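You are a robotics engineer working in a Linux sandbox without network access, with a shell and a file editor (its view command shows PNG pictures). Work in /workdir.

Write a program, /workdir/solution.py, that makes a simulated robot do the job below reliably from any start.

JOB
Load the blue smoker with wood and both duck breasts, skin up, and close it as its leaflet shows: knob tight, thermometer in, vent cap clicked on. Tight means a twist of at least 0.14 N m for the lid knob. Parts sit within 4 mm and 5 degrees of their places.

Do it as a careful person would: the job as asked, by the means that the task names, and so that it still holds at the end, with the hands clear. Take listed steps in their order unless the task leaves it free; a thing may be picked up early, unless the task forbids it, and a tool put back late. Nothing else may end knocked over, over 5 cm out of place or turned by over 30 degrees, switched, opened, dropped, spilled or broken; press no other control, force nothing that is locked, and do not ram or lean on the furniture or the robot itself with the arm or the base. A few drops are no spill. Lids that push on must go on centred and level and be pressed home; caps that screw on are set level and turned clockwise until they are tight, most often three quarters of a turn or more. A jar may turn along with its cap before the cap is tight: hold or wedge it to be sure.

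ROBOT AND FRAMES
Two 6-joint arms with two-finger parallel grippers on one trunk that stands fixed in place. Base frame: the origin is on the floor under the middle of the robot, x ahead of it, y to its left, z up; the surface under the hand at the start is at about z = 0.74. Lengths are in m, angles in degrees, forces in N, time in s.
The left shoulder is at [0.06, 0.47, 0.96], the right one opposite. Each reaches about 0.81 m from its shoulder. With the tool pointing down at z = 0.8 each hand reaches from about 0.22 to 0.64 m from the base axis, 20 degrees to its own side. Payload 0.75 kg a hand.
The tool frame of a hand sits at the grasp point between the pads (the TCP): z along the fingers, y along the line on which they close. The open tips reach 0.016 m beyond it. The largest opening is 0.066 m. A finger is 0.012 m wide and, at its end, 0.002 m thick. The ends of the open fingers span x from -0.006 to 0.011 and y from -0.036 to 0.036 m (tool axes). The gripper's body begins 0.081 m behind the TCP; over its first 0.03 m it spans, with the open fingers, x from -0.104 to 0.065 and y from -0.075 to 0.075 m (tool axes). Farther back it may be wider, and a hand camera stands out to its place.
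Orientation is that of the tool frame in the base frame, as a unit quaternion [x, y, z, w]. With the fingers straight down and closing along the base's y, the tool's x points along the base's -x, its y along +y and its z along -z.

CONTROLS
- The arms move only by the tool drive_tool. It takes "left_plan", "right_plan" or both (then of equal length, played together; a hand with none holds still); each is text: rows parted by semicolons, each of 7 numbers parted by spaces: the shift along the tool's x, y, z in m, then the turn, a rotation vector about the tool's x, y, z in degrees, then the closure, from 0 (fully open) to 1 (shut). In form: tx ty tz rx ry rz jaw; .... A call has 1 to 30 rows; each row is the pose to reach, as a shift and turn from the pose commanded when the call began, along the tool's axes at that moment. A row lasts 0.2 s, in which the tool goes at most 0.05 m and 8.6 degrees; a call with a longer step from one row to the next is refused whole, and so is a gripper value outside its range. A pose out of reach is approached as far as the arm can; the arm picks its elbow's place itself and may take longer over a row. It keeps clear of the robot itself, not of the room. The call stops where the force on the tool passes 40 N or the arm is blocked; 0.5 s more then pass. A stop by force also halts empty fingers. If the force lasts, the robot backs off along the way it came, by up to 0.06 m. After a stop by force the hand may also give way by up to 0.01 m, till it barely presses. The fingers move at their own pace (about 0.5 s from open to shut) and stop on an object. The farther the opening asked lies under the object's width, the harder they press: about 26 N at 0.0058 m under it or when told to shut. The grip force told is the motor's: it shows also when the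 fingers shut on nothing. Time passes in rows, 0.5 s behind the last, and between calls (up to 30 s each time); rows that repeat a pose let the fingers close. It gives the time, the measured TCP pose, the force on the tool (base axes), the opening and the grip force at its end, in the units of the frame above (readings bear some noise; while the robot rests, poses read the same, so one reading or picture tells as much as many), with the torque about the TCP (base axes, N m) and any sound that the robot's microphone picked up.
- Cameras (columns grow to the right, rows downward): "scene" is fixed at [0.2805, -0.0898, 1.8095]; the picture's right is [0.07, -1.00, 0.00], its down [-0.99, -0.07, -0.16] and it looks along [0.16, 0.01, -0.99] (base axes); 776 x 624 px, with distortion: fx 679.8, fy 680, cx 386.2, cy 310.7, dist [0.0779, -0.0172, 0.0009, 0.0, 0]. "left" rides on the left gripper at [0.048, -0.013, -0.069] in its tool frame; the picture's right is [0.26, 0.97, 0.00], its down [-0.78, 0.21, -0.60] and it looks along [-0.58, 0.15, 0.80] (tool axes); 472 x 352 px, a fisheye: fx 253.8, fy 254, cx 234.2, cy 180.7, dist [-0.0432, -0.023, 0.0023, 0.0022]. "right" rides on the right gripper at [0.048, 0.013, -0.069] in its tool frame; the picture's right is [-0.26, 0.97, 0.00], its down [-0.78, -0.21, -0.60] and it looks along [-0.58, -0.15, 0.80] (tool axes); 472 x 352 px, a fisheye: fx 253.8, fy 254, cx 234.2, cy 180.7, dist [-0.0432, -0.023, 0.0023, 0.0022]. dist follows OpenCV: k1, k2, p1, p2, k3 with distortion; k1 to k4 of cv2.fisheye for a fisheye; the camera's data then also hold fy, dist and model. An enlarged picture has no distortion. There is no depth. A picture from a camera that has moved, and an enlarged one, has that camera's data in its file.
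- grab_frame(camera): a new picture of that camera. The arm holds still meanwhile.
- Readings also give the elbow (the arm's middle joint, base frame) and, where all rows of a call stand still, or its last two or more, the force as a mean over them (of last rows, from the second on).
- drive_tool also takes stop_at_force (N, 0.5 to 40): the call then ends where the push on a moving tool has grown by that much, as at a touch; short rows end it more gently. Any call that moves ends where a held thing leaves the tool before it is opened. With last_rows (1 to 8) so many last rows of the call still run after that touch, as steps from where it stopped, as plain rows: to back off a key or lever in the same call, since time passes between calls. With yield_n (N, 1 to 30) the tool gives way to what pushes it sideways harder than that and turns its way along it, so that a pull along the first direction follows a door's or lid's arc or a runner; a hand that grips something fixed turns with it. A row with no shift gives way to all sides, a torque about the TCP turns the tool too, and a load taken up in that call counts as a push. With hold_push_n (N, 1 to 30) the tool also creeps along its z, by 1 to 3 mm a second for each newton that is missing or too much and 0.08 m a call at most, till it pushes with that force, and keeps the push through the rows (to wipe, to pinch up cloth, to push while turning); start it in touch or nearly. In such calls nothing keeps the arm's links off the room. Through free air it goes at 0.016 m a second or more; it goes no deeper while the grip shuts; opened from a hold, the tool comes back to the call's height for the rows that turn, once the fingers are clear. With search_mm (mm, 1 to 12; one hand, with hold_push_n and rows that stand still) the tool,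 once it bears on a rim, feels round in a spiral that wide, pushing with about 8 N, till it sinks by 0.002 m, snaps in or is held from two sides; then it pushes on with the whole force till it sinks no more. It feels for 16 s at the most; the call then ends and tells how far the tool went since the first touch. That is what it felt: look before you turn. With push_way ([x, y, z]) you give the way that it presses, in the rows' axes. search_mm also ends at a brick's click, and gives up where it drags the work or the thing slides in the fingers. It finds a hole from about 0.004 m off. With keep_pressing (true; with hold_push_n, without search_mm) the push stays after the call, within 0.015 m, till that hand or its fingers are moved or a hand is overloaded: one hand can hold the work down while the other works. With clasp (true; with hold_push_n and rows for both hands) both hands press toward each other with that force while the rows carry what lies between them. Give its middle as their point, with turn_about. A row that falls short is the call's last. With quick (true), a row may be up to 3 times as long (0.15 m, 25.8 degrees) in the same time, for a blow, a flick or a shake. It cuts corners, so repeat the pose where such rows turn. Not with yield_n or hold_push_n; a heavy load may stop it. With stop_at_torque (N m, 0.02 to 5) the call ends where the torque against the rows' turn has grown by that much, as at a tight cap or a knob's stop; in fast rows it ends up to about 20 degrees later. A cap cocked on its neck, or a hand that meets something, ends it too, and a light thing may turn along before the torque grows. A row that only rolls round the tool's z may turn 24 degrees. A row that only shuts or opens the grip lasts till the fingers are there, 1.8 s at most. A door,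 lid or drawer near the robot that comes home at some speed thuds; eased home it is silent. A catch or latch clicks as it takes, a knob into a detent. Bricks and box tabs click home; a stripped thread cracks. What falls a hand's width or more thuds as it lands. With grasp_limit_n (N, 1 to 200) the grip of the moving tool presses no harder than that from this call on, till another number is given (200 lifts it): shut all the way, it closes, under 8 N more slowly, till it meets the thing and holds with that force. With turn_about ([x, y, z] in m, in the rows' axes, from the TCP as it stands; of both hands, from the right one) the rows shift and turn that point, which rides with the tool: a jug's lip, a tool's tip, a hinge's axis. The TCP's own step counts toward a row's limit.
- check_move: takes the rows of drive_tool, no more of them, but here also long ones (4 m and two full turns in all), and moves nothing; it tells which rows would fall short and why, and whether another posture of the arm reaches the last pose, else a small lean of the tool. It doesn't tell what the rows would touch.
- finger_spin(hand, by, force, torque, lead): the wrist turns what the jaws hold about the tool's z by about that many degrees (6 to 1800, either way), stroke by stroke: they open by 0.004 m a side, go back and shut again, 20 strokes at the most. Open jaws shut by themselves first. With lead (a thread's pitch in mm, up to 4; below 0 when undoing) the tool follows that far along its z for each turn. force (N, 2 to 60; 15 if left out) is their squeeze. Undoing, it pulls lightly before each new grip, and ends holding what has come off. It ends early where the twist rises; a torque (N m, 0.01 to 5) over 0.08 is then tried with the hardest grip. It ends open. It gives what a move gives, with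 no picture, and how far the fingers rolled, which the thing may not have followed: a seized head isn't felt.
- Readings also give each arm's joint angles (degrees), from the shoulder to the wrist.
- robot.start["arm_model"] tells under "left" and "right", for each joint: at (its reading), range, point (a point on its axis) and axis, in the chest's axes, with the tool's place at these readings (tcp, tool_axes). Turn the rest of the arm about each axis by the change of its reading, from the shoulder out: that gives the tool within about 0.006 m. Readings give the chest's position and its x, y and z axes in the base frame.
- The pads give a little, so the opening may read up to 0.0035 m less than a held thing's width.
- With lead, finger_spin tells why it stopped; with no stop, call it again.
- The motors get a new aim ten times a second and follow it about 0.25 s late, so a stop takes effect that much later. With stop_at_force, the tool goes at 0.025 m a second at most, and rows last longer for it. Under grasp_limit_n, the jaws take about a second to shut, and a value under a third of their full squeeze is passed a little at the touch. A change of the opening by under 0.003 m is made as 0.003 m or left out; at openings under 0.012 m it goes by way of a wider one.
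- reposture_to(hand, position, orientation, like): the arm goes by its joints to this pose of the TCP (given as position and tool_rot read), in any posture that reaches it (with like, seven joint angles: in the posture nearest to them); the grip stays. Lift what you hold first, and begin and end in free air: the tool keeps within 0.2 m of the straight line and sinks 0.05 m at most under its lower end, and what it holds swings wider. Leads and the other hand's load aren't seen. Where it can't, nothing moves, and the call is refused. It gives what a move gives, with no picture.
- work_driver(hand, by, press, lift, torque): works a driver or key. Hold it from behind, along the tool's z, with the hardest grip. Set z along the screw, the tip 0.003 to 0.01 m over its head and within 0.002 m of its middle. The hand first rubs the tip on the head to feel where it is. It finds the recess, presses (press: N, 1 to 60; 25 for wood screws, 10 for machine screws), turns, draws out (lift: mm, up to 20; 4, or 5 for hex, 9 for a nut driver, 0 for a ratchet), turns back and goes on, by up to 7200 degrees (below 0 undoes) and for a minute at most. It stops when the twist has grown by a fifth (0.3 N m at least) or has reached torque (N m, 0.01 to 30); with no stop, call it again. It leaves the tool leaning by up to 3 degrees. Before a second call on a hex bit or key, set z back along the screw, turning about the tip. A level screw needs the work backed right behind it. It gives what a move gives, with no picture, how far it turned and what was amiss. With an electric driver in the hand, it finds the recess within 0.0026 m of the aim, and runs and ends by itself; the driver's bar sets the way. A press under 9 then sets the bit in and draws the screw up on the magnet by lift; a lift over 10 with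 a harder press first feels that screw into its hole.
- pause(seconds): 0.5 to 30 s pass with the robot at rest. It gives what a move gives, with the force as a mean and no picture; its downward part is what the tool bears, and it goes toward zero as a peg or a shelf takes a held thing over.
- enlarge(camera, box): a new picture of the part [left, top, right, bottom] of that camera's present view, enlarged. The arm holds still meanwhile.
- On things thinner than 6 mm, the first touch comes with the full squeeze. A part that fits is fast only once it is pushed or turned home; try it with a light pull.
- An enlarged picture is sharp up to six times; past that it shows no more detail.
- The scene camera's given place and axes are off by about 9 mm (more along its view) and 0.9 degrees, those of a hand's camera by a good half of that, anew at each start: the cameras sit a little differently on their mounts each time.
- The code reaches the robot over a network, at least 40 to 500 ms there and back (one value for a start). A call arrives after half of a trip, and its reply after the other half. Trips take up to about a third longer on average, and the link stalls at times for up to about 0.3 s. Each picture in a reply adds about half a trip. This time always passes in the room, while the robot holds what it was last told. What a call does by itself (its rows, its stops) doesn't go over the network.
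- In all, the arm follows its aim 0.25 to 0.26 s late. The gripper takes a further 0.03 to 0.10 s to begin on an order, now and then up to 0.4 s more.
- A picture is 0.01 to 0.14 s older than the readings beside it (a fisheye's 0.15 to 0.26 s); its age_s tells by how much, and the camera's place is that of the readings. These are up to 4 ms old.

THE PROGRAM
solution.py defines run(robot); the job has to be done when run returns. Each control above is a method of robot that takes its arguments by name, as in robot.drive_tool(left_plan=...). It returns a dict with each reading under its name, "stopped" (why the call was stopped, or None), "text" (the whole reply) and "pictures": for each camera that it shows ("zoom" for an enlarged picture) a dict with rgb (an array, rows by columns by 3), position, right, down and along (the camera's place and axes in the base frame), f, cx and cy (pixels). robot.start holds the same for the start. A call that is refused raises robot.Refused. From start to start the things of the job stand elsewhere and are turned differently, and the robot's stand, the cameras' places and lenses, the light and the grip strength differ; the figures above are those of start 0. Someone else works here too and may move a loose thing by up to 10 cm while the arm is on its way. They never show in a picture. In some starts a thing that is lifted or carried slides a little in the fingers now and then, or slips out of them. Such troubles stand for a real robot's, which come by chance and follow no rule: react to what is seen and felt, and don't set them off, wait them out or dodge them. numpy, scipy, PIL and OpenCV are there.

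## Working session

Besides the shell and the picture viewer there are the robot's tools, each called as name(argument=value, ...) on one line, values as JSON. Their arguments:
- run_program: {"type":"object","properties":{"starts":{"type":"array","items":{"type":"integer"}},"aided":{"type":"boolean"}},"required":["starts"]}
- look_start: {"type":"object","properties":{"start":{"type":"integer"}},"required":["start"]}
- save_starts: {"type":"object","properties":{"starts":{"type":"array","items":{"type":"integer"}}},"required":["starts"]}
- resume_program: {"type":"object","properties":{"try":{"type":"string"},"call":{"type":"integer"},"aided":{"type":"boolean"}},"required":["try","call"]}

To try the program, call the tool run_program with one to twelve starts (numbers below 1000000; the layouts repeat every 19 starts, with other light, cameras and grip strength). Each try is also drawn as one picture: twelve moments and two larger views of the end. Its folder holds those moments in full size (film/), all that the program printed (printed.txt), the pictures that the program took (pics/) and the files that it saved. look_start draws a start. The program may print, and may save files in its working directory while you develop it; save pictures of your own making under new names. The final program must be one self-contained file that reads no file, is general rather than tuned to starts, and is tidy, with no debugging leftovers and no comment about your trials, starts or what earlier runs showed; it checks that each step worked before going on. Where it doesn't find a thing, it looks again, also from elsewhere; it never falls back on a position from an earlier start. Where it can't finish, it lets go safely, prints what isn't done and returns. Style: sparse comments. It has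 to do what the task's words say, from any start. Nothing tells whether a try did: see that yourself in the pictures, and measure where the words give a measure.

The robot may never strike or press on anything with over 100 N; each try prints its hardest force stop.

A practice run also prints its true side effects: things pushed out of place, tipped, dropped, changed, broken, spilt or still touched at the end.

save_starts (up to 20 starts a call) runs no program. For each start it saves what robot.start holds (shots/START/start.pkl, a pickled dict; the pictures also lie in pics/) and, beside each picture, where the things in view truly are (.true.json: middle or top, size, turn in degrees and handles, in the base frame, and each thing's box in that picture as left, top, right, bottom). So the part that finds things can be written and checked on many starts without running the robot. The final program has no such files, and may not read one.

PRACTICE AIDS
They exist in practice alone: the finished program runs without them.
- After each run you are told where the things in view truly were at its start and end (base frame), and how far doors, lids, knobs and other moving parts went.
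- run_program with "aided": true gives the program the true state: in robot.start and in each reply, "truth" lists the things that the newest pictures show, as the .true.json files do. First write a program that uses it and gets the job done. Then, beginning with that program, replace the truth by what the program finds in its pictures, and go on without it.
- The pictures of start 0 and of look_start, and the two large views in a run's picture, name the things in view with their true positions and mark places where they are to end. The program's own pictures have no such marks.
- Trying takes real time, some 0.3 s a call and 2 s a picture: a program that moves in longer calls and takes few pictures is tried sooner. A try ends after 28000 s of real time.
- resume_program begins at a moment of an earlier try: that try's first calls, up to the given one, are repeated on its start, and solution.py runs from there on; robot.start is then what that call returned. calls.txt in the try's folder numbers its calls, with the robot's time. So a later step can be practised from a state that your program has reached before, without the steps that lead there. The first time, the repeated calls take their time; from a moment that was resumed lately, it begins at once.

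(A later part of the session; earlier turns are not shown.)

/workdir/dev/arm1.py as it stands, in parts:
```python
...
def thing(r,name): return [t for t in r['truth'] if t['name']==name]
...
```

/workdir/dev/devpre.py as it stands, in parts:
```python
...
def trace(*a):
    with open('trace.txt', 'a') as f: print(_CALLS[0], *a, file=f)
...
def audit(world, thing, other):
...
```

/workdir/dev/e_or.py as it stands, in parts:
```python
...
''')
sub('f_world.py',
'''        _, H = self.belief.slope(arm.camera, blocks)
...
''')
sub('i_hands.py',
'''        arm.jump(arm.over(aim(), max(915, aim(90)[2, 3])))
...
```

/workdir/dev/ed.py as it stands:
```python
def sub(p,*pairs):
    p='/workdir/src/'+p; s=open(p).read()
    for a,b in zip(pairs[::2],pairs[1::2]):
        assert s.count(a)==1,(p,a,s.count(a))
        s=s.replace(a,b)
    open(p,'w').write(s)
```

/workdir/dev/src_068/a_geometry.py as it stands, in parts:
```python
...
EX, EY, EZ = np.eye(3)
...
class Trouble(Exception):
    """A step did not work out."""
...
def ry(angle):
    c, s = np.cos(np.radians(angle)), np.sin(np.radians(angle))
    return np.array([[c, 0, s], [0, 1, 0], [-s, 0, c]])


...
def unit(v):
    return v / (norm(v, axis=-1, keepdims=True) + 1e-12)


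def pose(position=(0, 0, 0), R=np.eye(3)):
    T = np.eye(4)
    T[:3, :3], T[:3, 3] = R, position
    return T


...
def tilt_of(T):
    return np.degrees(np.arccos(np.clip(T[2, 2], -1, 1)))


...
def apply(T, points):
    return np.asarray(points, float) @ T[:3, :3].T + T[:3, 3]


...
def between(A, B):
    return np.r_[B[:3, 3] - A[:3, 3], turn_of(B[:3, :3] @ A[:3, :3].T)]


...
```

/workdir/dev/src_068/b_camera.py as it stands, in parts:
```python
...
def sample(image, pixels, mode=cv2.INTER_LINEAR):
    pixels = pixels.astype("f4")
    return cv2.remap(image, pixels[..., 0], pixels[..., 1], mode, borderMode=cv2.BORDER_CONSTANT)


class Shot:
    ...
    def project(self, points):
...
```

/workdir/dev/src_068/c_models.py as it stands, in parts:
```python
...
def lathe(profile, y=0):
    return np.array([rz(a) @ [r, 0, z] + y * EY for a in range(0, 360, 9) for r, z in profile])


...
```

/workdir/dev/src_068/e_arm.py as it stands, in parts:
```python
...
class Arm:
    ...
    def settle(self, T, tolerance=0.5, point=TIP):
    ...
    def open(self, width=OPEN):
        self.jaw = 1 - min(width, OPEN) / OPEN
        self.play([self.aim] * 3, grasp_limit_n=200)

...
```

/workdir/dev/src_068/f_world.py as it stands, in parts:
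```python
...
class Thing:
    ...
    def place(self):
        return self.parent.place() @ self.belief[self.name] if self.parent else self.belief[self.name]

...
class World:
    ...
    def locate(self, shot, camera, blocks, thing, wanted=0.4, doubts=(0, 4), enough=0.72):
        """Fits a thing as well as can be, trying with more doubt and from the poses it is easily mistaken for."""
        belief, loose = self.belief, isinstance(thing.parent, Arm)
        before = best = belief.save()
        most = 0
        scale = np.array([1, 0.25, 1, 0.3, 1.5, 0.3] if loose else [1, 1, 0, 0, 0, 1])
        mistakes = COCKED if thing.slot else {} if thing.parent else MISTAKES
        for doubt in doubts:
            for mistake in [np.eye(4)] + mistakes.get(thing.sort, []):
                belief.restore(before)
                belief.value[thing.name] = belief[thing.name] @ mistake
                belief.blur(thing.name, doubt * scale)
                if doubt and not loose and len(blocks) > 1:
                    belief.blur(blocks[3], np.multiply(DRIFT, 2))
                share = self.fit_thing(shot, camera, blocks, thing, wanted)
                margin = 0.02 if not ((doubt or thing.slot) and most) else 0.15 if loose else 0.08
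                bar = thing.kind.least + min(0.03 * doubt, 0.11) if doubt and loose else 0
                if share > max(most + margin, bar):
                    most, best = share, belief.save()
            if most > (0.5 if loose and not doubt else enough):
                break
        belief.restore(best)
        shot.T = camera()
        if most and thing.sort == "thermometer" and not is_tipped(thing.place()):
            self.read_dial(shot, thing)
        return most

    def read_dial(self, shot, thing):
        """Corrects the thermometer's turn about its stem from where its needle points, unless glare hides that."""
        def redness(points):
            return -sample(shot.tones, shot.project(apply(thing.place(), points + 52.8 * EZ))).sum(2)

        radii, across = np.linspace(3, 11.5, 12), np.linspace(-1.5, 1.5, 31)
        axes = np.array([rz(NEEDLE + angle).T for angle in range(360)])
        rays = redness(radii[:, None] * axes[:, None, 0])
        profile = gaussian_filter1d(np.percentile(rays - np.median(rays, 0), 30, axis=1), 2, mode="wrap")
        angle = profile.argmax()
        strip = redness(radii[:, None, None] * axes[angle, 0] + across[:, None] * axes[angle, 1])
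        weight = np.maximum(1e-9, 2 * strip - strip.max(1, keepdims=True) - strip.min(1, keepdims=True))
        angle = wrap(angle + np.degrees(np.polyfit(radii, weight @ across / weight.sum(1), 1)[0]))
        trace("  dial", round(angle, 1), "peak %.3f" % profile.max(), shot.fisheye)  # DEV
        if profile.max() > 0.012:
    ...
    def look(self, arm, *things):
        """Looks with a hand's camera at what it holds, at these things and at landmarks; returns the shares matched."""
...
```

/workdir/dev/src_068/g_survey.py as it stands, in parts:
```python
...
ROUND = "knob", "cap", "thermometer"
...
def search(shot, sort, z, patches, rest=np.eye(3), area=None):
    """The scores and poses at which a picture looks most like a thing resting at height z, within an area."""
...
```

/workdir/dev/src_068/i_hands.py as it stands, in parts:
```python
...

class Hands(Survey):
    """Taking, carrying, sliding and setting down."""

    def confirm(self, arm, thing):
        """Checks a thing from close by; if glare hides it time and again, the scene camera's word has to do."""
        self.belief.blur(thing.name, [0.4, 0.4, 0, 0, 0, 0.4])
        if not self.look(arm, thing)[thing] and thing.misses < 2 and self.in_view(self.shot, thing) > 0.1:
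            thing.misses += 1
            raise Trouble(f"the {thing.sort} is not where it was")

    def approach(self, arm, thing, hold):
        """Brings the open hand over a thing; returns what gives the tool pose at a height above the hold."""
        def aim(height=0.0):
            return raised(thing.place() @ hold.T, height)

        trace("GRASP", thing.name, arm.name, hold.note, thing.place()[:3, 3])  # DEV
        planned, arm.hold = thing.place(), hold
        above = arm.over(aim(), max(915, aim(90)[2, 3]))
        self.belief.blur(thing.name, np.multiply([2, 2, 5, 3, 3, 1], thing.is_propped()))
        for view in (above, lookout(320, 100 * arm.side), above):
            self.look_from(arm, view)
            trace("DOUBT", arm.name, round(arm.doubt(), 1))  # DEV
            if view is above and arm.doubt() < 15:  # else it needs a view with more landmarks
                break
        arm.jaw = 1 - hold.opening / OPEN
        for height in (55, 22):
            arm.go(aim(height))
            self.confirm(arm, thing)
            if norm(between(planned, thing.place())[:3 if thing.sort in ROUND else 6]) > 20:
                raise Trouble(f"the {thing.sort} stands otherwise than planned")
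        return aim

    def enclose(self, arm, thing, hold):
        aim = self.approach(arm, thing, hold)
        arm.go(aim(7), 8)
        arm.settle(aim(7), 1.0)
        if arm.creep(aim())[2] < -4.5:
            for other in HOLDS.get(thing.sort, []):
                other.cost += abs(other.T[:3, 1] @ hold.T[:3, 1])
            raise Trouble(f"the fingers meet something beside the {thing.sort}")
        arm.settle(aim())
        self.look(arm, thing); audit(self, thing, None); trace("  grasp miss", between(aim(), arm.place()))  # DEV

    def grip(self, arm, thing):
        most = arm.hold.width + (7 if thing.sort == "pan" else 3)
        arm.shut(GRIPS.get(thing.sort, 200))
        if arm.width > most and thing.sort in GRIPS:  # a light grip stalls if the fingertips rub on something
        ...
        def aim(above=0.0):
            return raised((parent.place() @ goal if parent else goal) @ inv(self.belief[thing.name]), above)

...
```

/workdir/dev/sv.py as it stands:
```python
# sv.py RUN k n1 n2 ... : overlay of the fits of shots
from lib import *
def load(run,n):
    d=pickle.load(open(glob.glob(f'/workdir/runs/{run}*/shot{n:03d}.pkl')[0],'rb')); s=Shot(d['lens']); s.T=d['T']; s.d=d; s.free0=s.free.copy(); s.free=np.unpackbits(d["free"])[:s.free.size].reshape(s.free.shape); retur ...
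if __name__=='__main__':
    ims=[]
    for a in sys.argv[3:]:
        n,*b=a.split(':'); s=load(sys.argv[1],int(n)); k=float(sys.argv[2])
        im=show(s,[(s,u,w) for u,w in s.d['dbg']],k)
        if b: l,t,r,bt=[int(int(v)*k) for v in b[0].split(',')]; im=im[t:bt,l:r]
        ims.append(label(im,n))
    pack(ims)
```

View /workdir/dev/v.png

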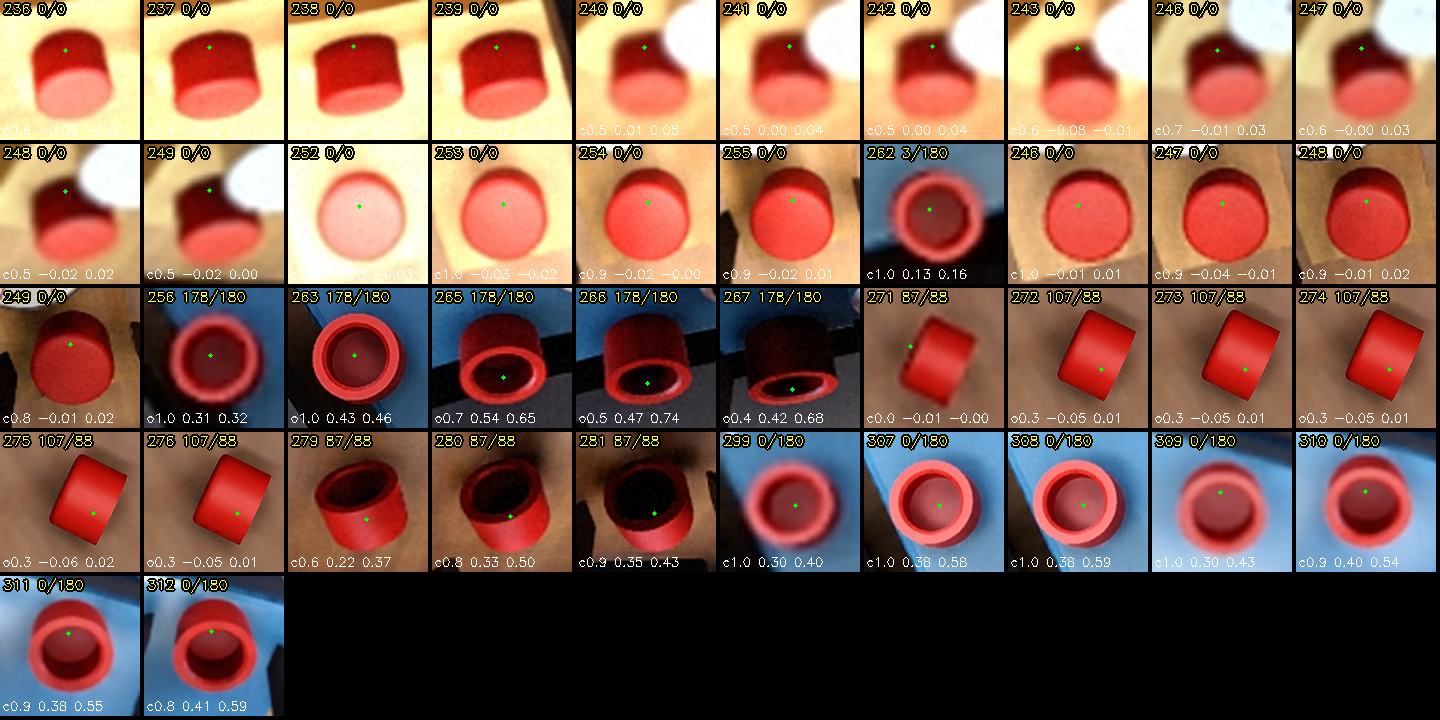

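```bash
cd /workdir/dev; cat > hol2.py <<'E'
from sv import *
import re
def hollow(s,T):
    sight=unit(s.T[:3,3]-apply(T,[0,0,8.5]))@T[:3,2]; z=17*(sight>0)
    px=s.project(apply(T,lathe([(10.2,z),(6.3,z)]))).reshape(-1,2,2)
    rim,inner=sample(s.tones,px)[...,0].T
    return sight,np.median(rim-inner),sample(s.free,px,cv2.INTER_NEAREST).mean(),np.ptp(px[:,0],axis=0).max()
if __name__=='__main__':
  out=[]
  for d in sorted(sum((glob.glob(f'/workdir/runs/{p}*') for p in sys.argv[1:]),[])):
    run=d.split('/')[-1]; n=None; ns=set()
    for l in open(d+'/trace.txt'):
        m=re.search(r'(?:look \w+|zoom|SURVEY) #(\d+)',l)
        if m: n=int(m.group(1)); sv='SURVEY' in l
        if 'fit cap ok' in l and not sv: ns.add(n)
    ns=sorted(ns)
    for n in ns[-14:] if not run.startswith('068') and run!='067_start276' else ns:
        try: s=load(run,n)
        except Exception: continue
        sort,T,par=s.d['state']['cap']; tr=[t for t in s.d['truth'] if t['name']=='vent cap']
        if not tr or par in('left','right') or norm(np.array(tr[0]['centre'])*1000-apply(T,[0,0,8.5]))>12: continue
        out.append((run,n,s.fisheye,round(tilt_of(T)),tr[0]['tilt'],*hollow(s,T)))
  pickle.dump(out,open('hol_%s.pkl'%sys.argv[1],'wb'))
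E
(time python3 hol2.py 058 059 063) 2>&1 | grep real & (time python3 hol2.py 066 067 068) 2>&1 | grep real; wait
python3 - <<'E'
import pickle,numpy as np
o=pickle.load(open('/workdir/dev/hol_058.pkl','rb'))+pickle.load(open('/workdir/dev/hol_066.pkl','rb'))
ok=[x for x in o if abs(x[5])>.4 and x[7]>.9 and x[8]>20]
up=[x for x in ok if x[4]<8 and x[3]<20]
print(len(o),len(ok),len(up),np.percentile([x[6] for x in up],[0,1,50,99,99.9,100]).round(3))
print([ (x[0],x[1],round(x[6],2)) for x in up if x[6]>.06])
for x in ok:
    if x not in up: print(x[0][-3:],x[1],'fish' if x[2] else 'zoom',x[3],x[4],'%.2f %.2f %d'%(x[5],x[6],x[8]),end=' | ')
E
```

```text
real	0m4.311s
real	0m9.431s
1030 837 693 [-0.238 -0.159 -0.015  0.032  0.059  0.081]
[('068_start279', 21, np.float32(0.08))]
276 217 fish 0 14 0.94 0.01 38 | 276 220 zoom 0 14 0.99 -0.03 50 | 276 222 fish 0 14 0.93 -0.01 36 | 276 223 fish 0 14 0.90 0.00 47 | 276 224 fish 0 14 0.85 -0.03 56 | 276 228 fish 0 31 0.94 -0.01 38 | 276 231 zoom 0 31 0.98 -0.10 50 | 276 233 fish 0 31 0.93 -0.02 36 | 276 234 fish 0 31 0.90 -0.04 47 | 276 235 fish 0 31 0.84 -0.03 56 | 276 239 fish 0 37 0.94 -0.10 38 | 276 242 zoom 0 37 0.98 -0.02 50 | 276 244 fish 0 37 0.93 -0.06 37 | 276 245 fish 0 37 0.90 -0.02 46 | 276 246 fish 0 37 0.85 -0.09 57 | 276 250 fish 0 35 0.94 -0.07 38 | 276 253 zoom 0 35 0.98 -0.05 50 | 276 255 fish 0 35 0.93 -0.07 37 | 276 256 fish 0 35 0.90 -0.08 47 | 276 257 fish 0 35 0.84 -0.04 56 | 276 261 fish 0 24 0.93 -0.02 39 | 276 264 zoom 0 24 0.98 -0.06 50 | 276 266 fish 0 24 0.93 -0.01 37 | 276 267 fish 0 24 0.89 -0.00 46 | 276 268 fish 0 24 0.84 -0.01 57 | 276 273 fish 0 27 0.94 -0.02 39 | 276 276 zoom 0 27 0.98 -0.08 50 | 276 278 fish 0 27 0.93 -0.03 37 | 276 279 fish 0 27 0.89 -0.02 46 | 276 280 fish 0 27 0.84 -0.02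 56 | 276 284 fish 0 28 0.93 -0.00 39 | 276 287 zoom 0 28 0.99 -0.09 50 | 276 289 fish 0 28 0.93 -0.02 37 | 276 290 fish 0 28 0.90 -0.03 46 | 276 291 fish 0 28 0.84 -0.02 55 | 276 310 fish 0 180 0.94 0.49 36 | 276 311 fish 0 180 0.90 0.41 48 | 276 312 fish 0 180 0.85 0.45 57 | 276 316 fish 0 180 0.92 0.39 38 | 276 321 fish 0 180 0.93 0.50 34 | 276 322 fish 0 180 0.91 0.52 43 | 270 233 fish 0 26 0.95 0.01 42 | 270 235 zoom 0 26 0.99 -0.01 47 | 270 237 fish 0 26 0.95 0.00 39 | 270 238 fish 0 26 0.93 0.01 51 | 270 239 fish 0 26 0.88 -0.01 64 | 271 271 fish 4 180 0.97 0.38 31 | 271 272 fish 4 180 0.95 0.58 38 | 271 273 fish 4 180 0.90 0.71 47 | 271 274 fish 4 180 0.85 0.73 57 | 271 278 fish 0 180 0.94 0.47 38 | 271 280 zoom 0 180 0.99 0.40 46 | 271 282 fish 0 180 0.94 0.30 34 | 271 283 fish 0 180 0.92 0.49 43 | 272 227 fish 0 39 0.95 -0.00 40 | 272 229 zoom 0 39 0.99 -0.02 48 | 272 231 fish 0 39 0.96 -0.00 44 | 272 232 fish 0 39 0.93 -0.02 60 | 272 237 fish 0 39 0.96 -0.02 43 | 272 238 fish 0 39 0.93 -0.03 58 | 272 239 fish 0 39 0.88 -0.03 75 | 272 243 fish 0 39 0.96 0.01 44 | 272 244 fish 0 39 0.93 -0.02 59 | 272 245 fish 0 39 0.87 -0.02 73 | 273 244 fish 0 15 0.94 -0.01 38 | 273 246 zoom 0 15 0.96 0.00 52 | 273 248 fish 0 15 0.95 -0.01 35 | 273 249 fish 0 15 0.92 -0.00 43 | 274 231 fish 0 36 0.94 -0.01 40 | 274 233 zoom 0 36 0.98 -0.04 45 | 274 235 fish 0 36 0.95 -0.04 38 | 274 236 fish 0 36 0.92 -0.04 49 | 274 237 fish 0 36 0.88 -0.06 60 | 274 242 fish 0 90 0.89 -0.13 39 | 274 246 fish 0 90 0.96 -0.11 38 | 274 250 zoom 0 90 0.99 -0.09 70 | 274 253 zoom 0 90 0.99 -0.11 70 | 274 256 fish 91 90 -0.41 0.02 37 | 274 257 fish 91 90 -0.52 -0.01 47 | 274 258 fish 91 90 -0.61 -0.02 57 | 274 270 fish 91 90 -0.47 0.24 56 | 274 280 fish 90 90 -0.41 0.02 36 | 274 281 fish 91 90 -0.51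 0.01 47 | 274 282 fish 91 90 -0.61 -0.00 58 | 274 292 fish 90 90 -0.42 0.15 36 | 274 293 fish 90 90 -0.50 0.26 46 | 274 294 fish 90 90 -0.60 0.32 56 | 274 303 fish 91 90 -0.41 0.06 37 | 274 304 fish 91 90 -0.52 0.02 46 | 274 305 fish 91 90 -0.62 -0.00 57 | 274 317 fish 90 90 0.46 0.06 57 | 277 213 fish 0 15 0.94 -0.00 40 | 277 215 zoom 0 15 0.96 -0.02 45 | 277 217 fish 0 15 0.96 -0.02 35 | 277 218 fish 0 15 0.93 -0.02 44 | 278 237 fish 0 40 0.95 -0.01 40 | 278 241 zoom 0 40 0.97 -0.01 76 | 278 244 zoom 0 40 0.97 -0.01 76 | 278 247 zoom 0 40 0.97 -0.01 76 | 278 252 zoom 0 40 0.97 -0.01 76 | 278 260 zoom 0 40 0.97 -0.02 76 | 278 263 zoom 0 40 0.97 -0.01 76 | 278 266 zoom 0 40 0.97 -0.01 76 | 278 271 zoom 0 40 0.97 -0.01 76 | 278 279 fish 0 40 0.95 -0.02 24 | 278 282 fish 0 40 0.96 0.03 37 | 278 283 fish 0 40 0.93 0.06 47 | 278 284 fish 0 40 0.90 -0.00 57 | 278 295 fish 179 180 -0.85 0.46 35 | 278 296 fish 179 180 -0.78 0.59 41 | 278 297 fish 179 180 -0.65 0.53 49 | 278 298 fish 179 180 -0.49 0.33 55 | 279 237 fish 0 22 0.95 -0.01 39 | 279 239 zoom 0 22 0.98 -0.01 49 | 279 241 fish 0 22 0.95 -0.00 38 | 279 242 fish 0 22 0.91 -0.01 50 | 280 260 fish 0 15 0.94 0.01 39 | 280 262 zoom 0 15 0.98 0.00 50 | 280 263 fish 0 15 0.97 0.01 29 | 280 264 fish 0 15 0.95 0.01 35 | 280 265 fish 0 15 0.93 0.02 44 | 281 265 fish 179 180 -0.73 0.56 39 | 281 266 fish 179 180 -0.58 0.52 46 | 281 267 fish 179 180 -0.43 0.46 50 | 281 279 fish 88 88 0.68 0.27 37 | 281 280 fish 88 88 0.81 0.36 45 | 281 281 fish 88 88 0.89 0.39 51 | 281 304 fish 0 180 0.93 0.45 35 | 281 306 zoom 0 180 0.99 0.41 48 | 281 308 fish 0 180 0.93 0.60 34 | 281 309 fish 0 180 0.91 0.37 43 | 281 310 fish 0 180 0.87 0.20 53 | 281 324 fish 0 180 0.94 0.50 36 | 281 326 zoom 0 180 0.99 0.41 47 | 281 328 fish 0 180 0.94 0.48 32 |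 281 329 fish 0 180 0.92 0.47 40 | 281 331 zoom 0 180 0.99 0.40 48 | 281 333 fish 0 180 0.94 0.67 32 | 281 334 fish 0 180 0.92 0.70 40 | 281 405 fish 89 90 0.67 -0.04 38 | 281 406 fish 89 90 0.79 -0.04 44 | 281 415 fish 90 90 0.69 -0.05 37 | 281 416 fish 90 90 0.82 -0.04 46 | 281 417 fish 90 90 0.89 -0.03 55 | 
```

```bash
cd /workdir/dev; python3 - <<'E'
from ed import sub
sub('f_world.py','''            self.read_dial(shot, thing)
        return most
''','''            self.read_dial(shot, thing)
        if most and thing.sort == "cap" and not (loose or thing.slot):
            self.read_end(shot, thing)
        return most

    def read_end(self, shot, cap):
        """Tells the cap's hollow end from its closed one, which its outline hardly does."""
        T = cap.place()
        facing = unit(shot.T[:3, 3] - apply(T, cap.kind.middle)) @ T[:3, 2]
        pixels = shot.project(apply(T, lathe([(r, 17 * (facing > 0)) for r in (10.2, 6.3)]))).reshape(-1, 2, 2)
        rim, inside = sample(shot.tones, pixels)[..., 0].T
        plain = abs(facing) > 0.4 and np.ptp(pixels, axis=0).max() > 24 and sample(shot.free, pixels).mean() > 0.9
        trace("  end", round(facing, 2), round(float(np.median(rim - inside)), 2), plain)  # DEV
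        if plain and (np.median(rim - inside) > 0.12) == (facing > 0):
            trace("  FLIP")  # DEV
            self.belief.value[cap.name] = self.belief[cap.name] @ pose(17 * EZ, ry(180))
''')
sub('i_hands.py','''            if norm(between(planned, thing.place())[:3 if thing.sort in ROUND else 6]) > 20:
                raise Trouble(f"the {thing.sort} stands otherwise than planned")
        return aim
''','''            expect(thing, planned)
        return aim
''','''        arm.settle(aim())
        self.look(arm, thing); audit(self, thing, None); trace("  grasp miss", between(aim(), arm.place()))  # DEV
''','''        arm.settle(aim())
        planned = thing.place()
        self.look(arm, thing)
        audit(self, thing, None); trace("  grasp miss", between(aim(), arm.place()))  # DEV
        expect(thing, planned)
''','''class Hands(Survey):
''','''def expect(thing, planned):
    T = thing.place()
    if norm(between(planned, T)[:3 if thing.sort in ROUND else 6]) > 20 or planned[:3, 2] @ T[:3, 2] < 0:
        raise Trouble(f"the {thing.sort} stands otherwise than planned")


class Hands(Survey):
''')
E
cat build.sh; grep -n "# DEV" ../src/*.py | grep -v -E "^\S+\s*(trace|keep|audit|DBG|save_state|self\.focus|self\.note)" | cut -c1-200
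```

```text
#!/bin/bash
# build.sh [dev main [RUN CALL]]  -> solution.py ; without argument the final file
cd /workdir
if [ -n "$1" ]; then cat src/[a-y]_*.py dev/devpre.py dev/$1 > solution.py; if [ -n "$2" ]; then echo "RESUME=('$2',$3)" >> solution.py; else echo "RESUME=None" >> solution.py; fi; else cat src/[a-z]_*.py | grep -v '# DEV$' > solution.py; fi
python3 -c "import ast;ast.parse(open('/workdir/solution.py').read())" && wc -l solution.py
../src/e_arm.py:145:        before = self.q  # DEV
../src/e_arm.py:147:        pickle.dump((self.side, before, np.array(path), np.array(aims), self.q, self.way.copy(), asked, learn, self.held and self.held.sort), open("moves.pkl", "ab"))  # DEV
```

```bash
cd /workdir; grep -h "# DEV" src/*.py | sed 's/^ *//' | cut -c1-230; echo; cat dev/main_a.py; cat dev/main_c.py; cat src/z_run.py
```

```text
DBG.append((shot, u + normal * (A @ step)[:, None], matched / weight))  # DEV
trace("play", self.name, len(part), "dev", self.q - self.aim, "F", np.array(self.reply[self.name + "_contact_force"]), "w", round(self.width, 1), options, brief(self.reply))  # DEV
before = self.q  # DEV
pickle.dump((self.side, before, np.array(path), np.array(aims), self.q, self.way.copy(), asked, learn, self.held and self.held.sort), open("moves.pkl", "ab"))  # DEV
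trace("  miss", between(self.place(path[-1]), self.place()), "q", self.q - path[-1], "way", self.way)  # DEV
trace("press", self.name, force, options, "at", self.place()[:3, 3], "F", np.array(self.reply[self.name + "_contact_force"]), brief(self.reply))  # DEV
trace("jump", self.name, T[:3, 3], "q", q, "miss", self.q - q, brief(self.reply))  # DEV
trace("  fit", subject.name, "ok" if good else "BAD", round(share, 2), count, step, "sd", np.sqrt(np.diag(spread))) if count or subject.name == self.focus else 0  # DEV
trace("  end", round(facing, 2), round(float(np.median(rim - inside)), 2), plain)  # DEV
trace("  FLIP")  # DEV
trace("  dial", round(angle, 1), "peak %.3f" % profile.max(), shot.fisheye)  # DEV
self.focus = arm.name  # DEV
trace("look", arm.name, "#%d" % mark(shot), "at", arm.place()[:3, 3], "q", arm.q); self.focus = things[0].name if things else None  # DEV
keep(shot)  # DEV
trace("zoom", "#%d" % mark(shot)); self.focus = None  # DEV
keep(shot)  # DEV
trace("FIND", thing.name, area and area.__name__, [(round(float(s), 2), T[:2, 3], round(tilt_of(T))) for s, T in places[:6]])  # DEV
trace("  buoy", round(depth, 1))  # DEV
trace("  bed", T[:3, 3], round(tilt_of(T), 1))  # DEV
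trace("   as", round(tilt_of(U)), U[:3, 3], bearer and bearer.name, firm, round(share, 2), "->", thing.place()[:3, 3], round(tilt_of(thing.place())))  # DEV
keep(close)  # DEV
audit(self, thing, None)  # DEV
trace("MERIT", thing.name, round(most, 2), bar)  # DEV
trace("SURVEY #%d" % mark(shot)); self.focus = None  # DEV
keep(shot)  # DEV
self.note = round(yaw_of(R @ DOWN)), round(tilt_of(R @ DOWN)), room  # DEV
trace("GRASP", thing.name, arm.name, hold.note, thing.place()[:3, 3])  # DEV
trace("DOUBT", arm.name, round(arm.doubt(), 1))  # DEV
audit(self, thing, None); trace("  grasp miss", between(aim(), arm.place()))  # DEV
audit(self, thing, thing.parent)  # DEV
audit(self, thing, things[0])  # DEV
audit(self, thing, parent)  # DEV
audit(self, arm.held, parent)  # DEV
trace("  stirred to", round(height, 1), "miss", miss)  # DEV
trace("  lowered to", round(height, 1), "rest", round(rest, 1), between(arm.place() @ pose(foot), aim(height) @ pose(foot)))  # DEV
trace("REST", sort, rest)  # DEV
trace("REST after search", rest)  # DEV
trace("LEVEL", sort, round(rest, 1), turn_of(arm.held.place())[:2], round(tilt_of(arm.held.place()), 1)); audit(self, arm.held, parent)  # DEV
trace("CLOSE", (lid.place() - T)[:3, 3]); keep(shot); audit(self, lid, pan)  # DEV
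trace("INSPECT", thing.name, round(seen, 2), T[:3, 3], round(shift, 1), round(spin, 1)); audit(self, thing, thing.parent)  # DEV
keep(shot)  # DEV
trace("STROKE stop", arm.q[5], arm.twist())  # DEV
trace("  twist", round(arm.q[5], 1), round(arm.twist(), 2))  # DEV
save_state(self, slots[:1])  # DEV
trace("!!!", trouble, "" if isinstance(trouble, Trouble) else "BUG " + __import__("traceback").format_exc())  # DEV


def run(robot):
    robot=Spy(robot)
    j=_JOB[0]=load_state(Job,robot,*RESUME) if RESUME else Job(robot)
    do_job(j); trace('END real',round(time.time()-_T0),'cpu',round(time.process_time()))

# the cap is first set down off the collar's middle
class Cocker(Job):
    def put(s, arm, parent, goal, via=()):
        if parent and arm.held.sort == 'cap' and s.plan is not None:
            trace('FORCED OFFSET', s.plan); goal = pose(s.plan) @ goal; s.plan = None
        return super().put(arm, parent, goal, via)
def run(robot):
    robot=Spy(robot)
    j=_JOB[0]=load_state(Cocker,robot,*RESUME) if RESUME else Cocker(robot)
    rng = np.random.default_rng(int(abs(robot.start['left_position'][0] * 1e4 + robot.start['right_position'][1] * 1e6)) + 1)
    j.plan = None if RESUME else rng.uniform(3.2, 5.5) * rz(rng.uniform(0, 360))[:, 0]
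    do_job(j); trace('END real',round(time.time()-_T0),'cpu',round(time.process_time()))


def run(robot):
    do_job(Job(robot))
```

```bash
cd /workdir/dev; cat dk.py; time python3 dk.py 068_start271,068_start281,067_start276,068_start278,068_start272 cap 2>&1 | tail -40
```

```text
# dk.py RUNS sorts [-v]: replays every scene search for a tipped small thing
from dr import *
def kcases(prefixes,sorts):
    for d in sorted(sum((glob.glob(f'/workdir/runs/{p}*') for p in prefixes),[])):
        L=open(d+'/trace.txt').read().split('\n'); state=None; prev=None; seen=set()
        for i,l in enumerate(L):
            if ' STATE ' in l: state=int(l.split()[0])
            m=re.search(r'SURVEY #(\d+)',l)
            if m:
                n=int(m.group(1)); zs=[]; sought=set()
                for k in L[i+1:]:
                    if 'SURVEY' in k or ' STATE ' in k: break
                    z=re.search(r'zoom #(\d+)',k)
                    if z: zs.append(int(z.group(1)))
                    if ' FIND ' in k: sought.add(k.split()[2])
                if prev and sought&set(sorts):
                    try: tr=pickle.load(open(d+'/shot%03d.pkl'%n,'rb'))['truth']
                    except FileNotFoundError: tr=[]
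                    for t in tr:
                        so=NAMES.get(t['name']); key=(so,round(t['centre'][0],2),round(t['centre'][1],2),round(t['tilt']/5))
                        if so in sought and so in sorts and key not in seen and (t['tilt']>30 or '-a' in sys.argv):
                            seen.add(key); yield d.split('/')[-1],state,so,None,(prev,n),zs
                if os.path.exists(d+'/shot%03d.pkl'%n): prev=n
if __name__=='__main__':
    A=[a for a in sys.argv[1:] if a[0]!='-']; VERB[0]='-v' in sys.argv; ims=[]
    for c in kcases(A[0].split(','),A[1].split(',')):
        j,s,th,tr=setup(*c); t0=time.time()
        m=j.look_for(th); e=apply(th.place(),th.kind.middle)-np.array(tr['centre'])*1000
        ok=th.found and norm(e[:2])<7 and abs(tilt_of(th.place())-tr['tilt'])<15
        print('ok ' if ok else 'BAD',c[0],c[2],c[4],'merit %.2f'%m,th.found,'err',e,'tilt %.0f true'%tilt_of(th.place()),tr['tilt'],'head %.0f'%np.degrees(np.arctan2(th.place()[1,2],th.place()[0,2])),tr['yaw'],'%.0fs'%(time.time()-t0),flush=True)
        DBG.clear()
        if th.found and '-p' in sys.argv:
            z=j.zoom(apply(th.place(),th.kind.wire),0); j.fit_thing(z,j.scene_camera,['scene'],th,2); ims.append(label(show(z,DBG,240/z.size.max()),c[0][-3:]+c[2])); DBG.clear()
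    if ims: pack(ims)
ok  067_start276 cap (296, 299) merit 0.92 True err [-6.4   1.15  0.65] tilt 179 true 180 head 108 -55.0 2s
BAD 067_start276 cap (323, 326) merit 0.00 False err [  10.    10.  -261.5] tilt 0 true 173 head 0 -156.0 2s
BAD 067_start276 cap (326, 343) merit 0.00 False err [  10.    10.  -258.5] tilt 0 true 179 head 0 -162.0 2s
BAD 067_start276 cap (343, 398) merit 0.00 False err [ 10.   10.  -96.5] tilt 0 true 90 head 0 -39.0 2s
ok  068_start271 cap (260, 262) merit 0.70 True err [-4.37  1.68  1.11] tilt 176 true 180 head 20 -59.0 2s
BAD 068_start271 cap (284, 286) merit 0.00 False err [  10.    10.  -261.5] tilt 0 true 172 head 0 146.0 2s
BAD 068_start271 cap (302, 331) merit 0.00 False err [  10.    10.  -262.5] tilt 0 true 174 head 0 146.0 4s
BAD 068_start271 cap (331, 368) merit 0.00 False err [  10.    10.  -260.5] tilt 0 true 174 head 0 145.0 5s
BAD 068_start278 cap (238, 240) merit 0.07 False err [10.   10.   -5.47] tilt 0 true 40 head 0 67.0 5s
ok  068_start278 cap (240, 285) merit 0.93 True err [ 0.28 -2.74  0.45] tilt 179 true 180 head -15 -90.0 3s
ok  068_start278 cap (285, 301) merit 0.69 True err [ 0.59 -3.03 -0.01] tilt 90 true 90 head 121 -149.0 2s
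ok  068_start278 cap (301, 312) merit 0.64 True err [-0.07 -2.83 -0.04] tilt 90 true 90 head 151 61.0 2s
ok  068_start278 cap (334, 345) merit 0.67 True err [ 0.53 -2.95 -0.01] tilt 90 true 90 head 120 -149.0 2s
ok  068_start281 cap (254, 256) merit 0.72 True err [-2.   -0.55  1.51] tilt 179 true 180 head 127 -60.0 2s
ok  068_start281 cap (256, 271) merit 0.72 True err [-1.13 -1.07 -0.27] tilt 92 true 88 head -61 29.0 2s
BAD 068_start281 cap (335, 337) merit 0.00 False err [  10.    10.  -213.5] tilt 0 true 170 head 0 -150.0 2s
BAD 068_start281 cap (357, 377) merit 0.16 False err [ 10.   10.  -13.5] tilt 0 true 90 head 0 37.0 3s
real	0m48.509s
user	1m0.302s
sys	0m2.407s
```

```bash
cd /workdir; rm -rf runs/0[0-5]*/pics runs/06[0-7]*/pics; df -h . | tail -1; du -sh runs/068_start272; sed -i 's/rng.uniform(3.2, 5.5)/rng.uniform(4.0, 6.0)/' dev/main_c.py; dev/build.sh main_c.py; cp -r src dev/src_069; awk 'length>120 && !/# DEV$/' src/*.py
```

```text
/dev/vda        252G   62G   20G  76% /
608M	runs/068_start272
2595 solution.py
```

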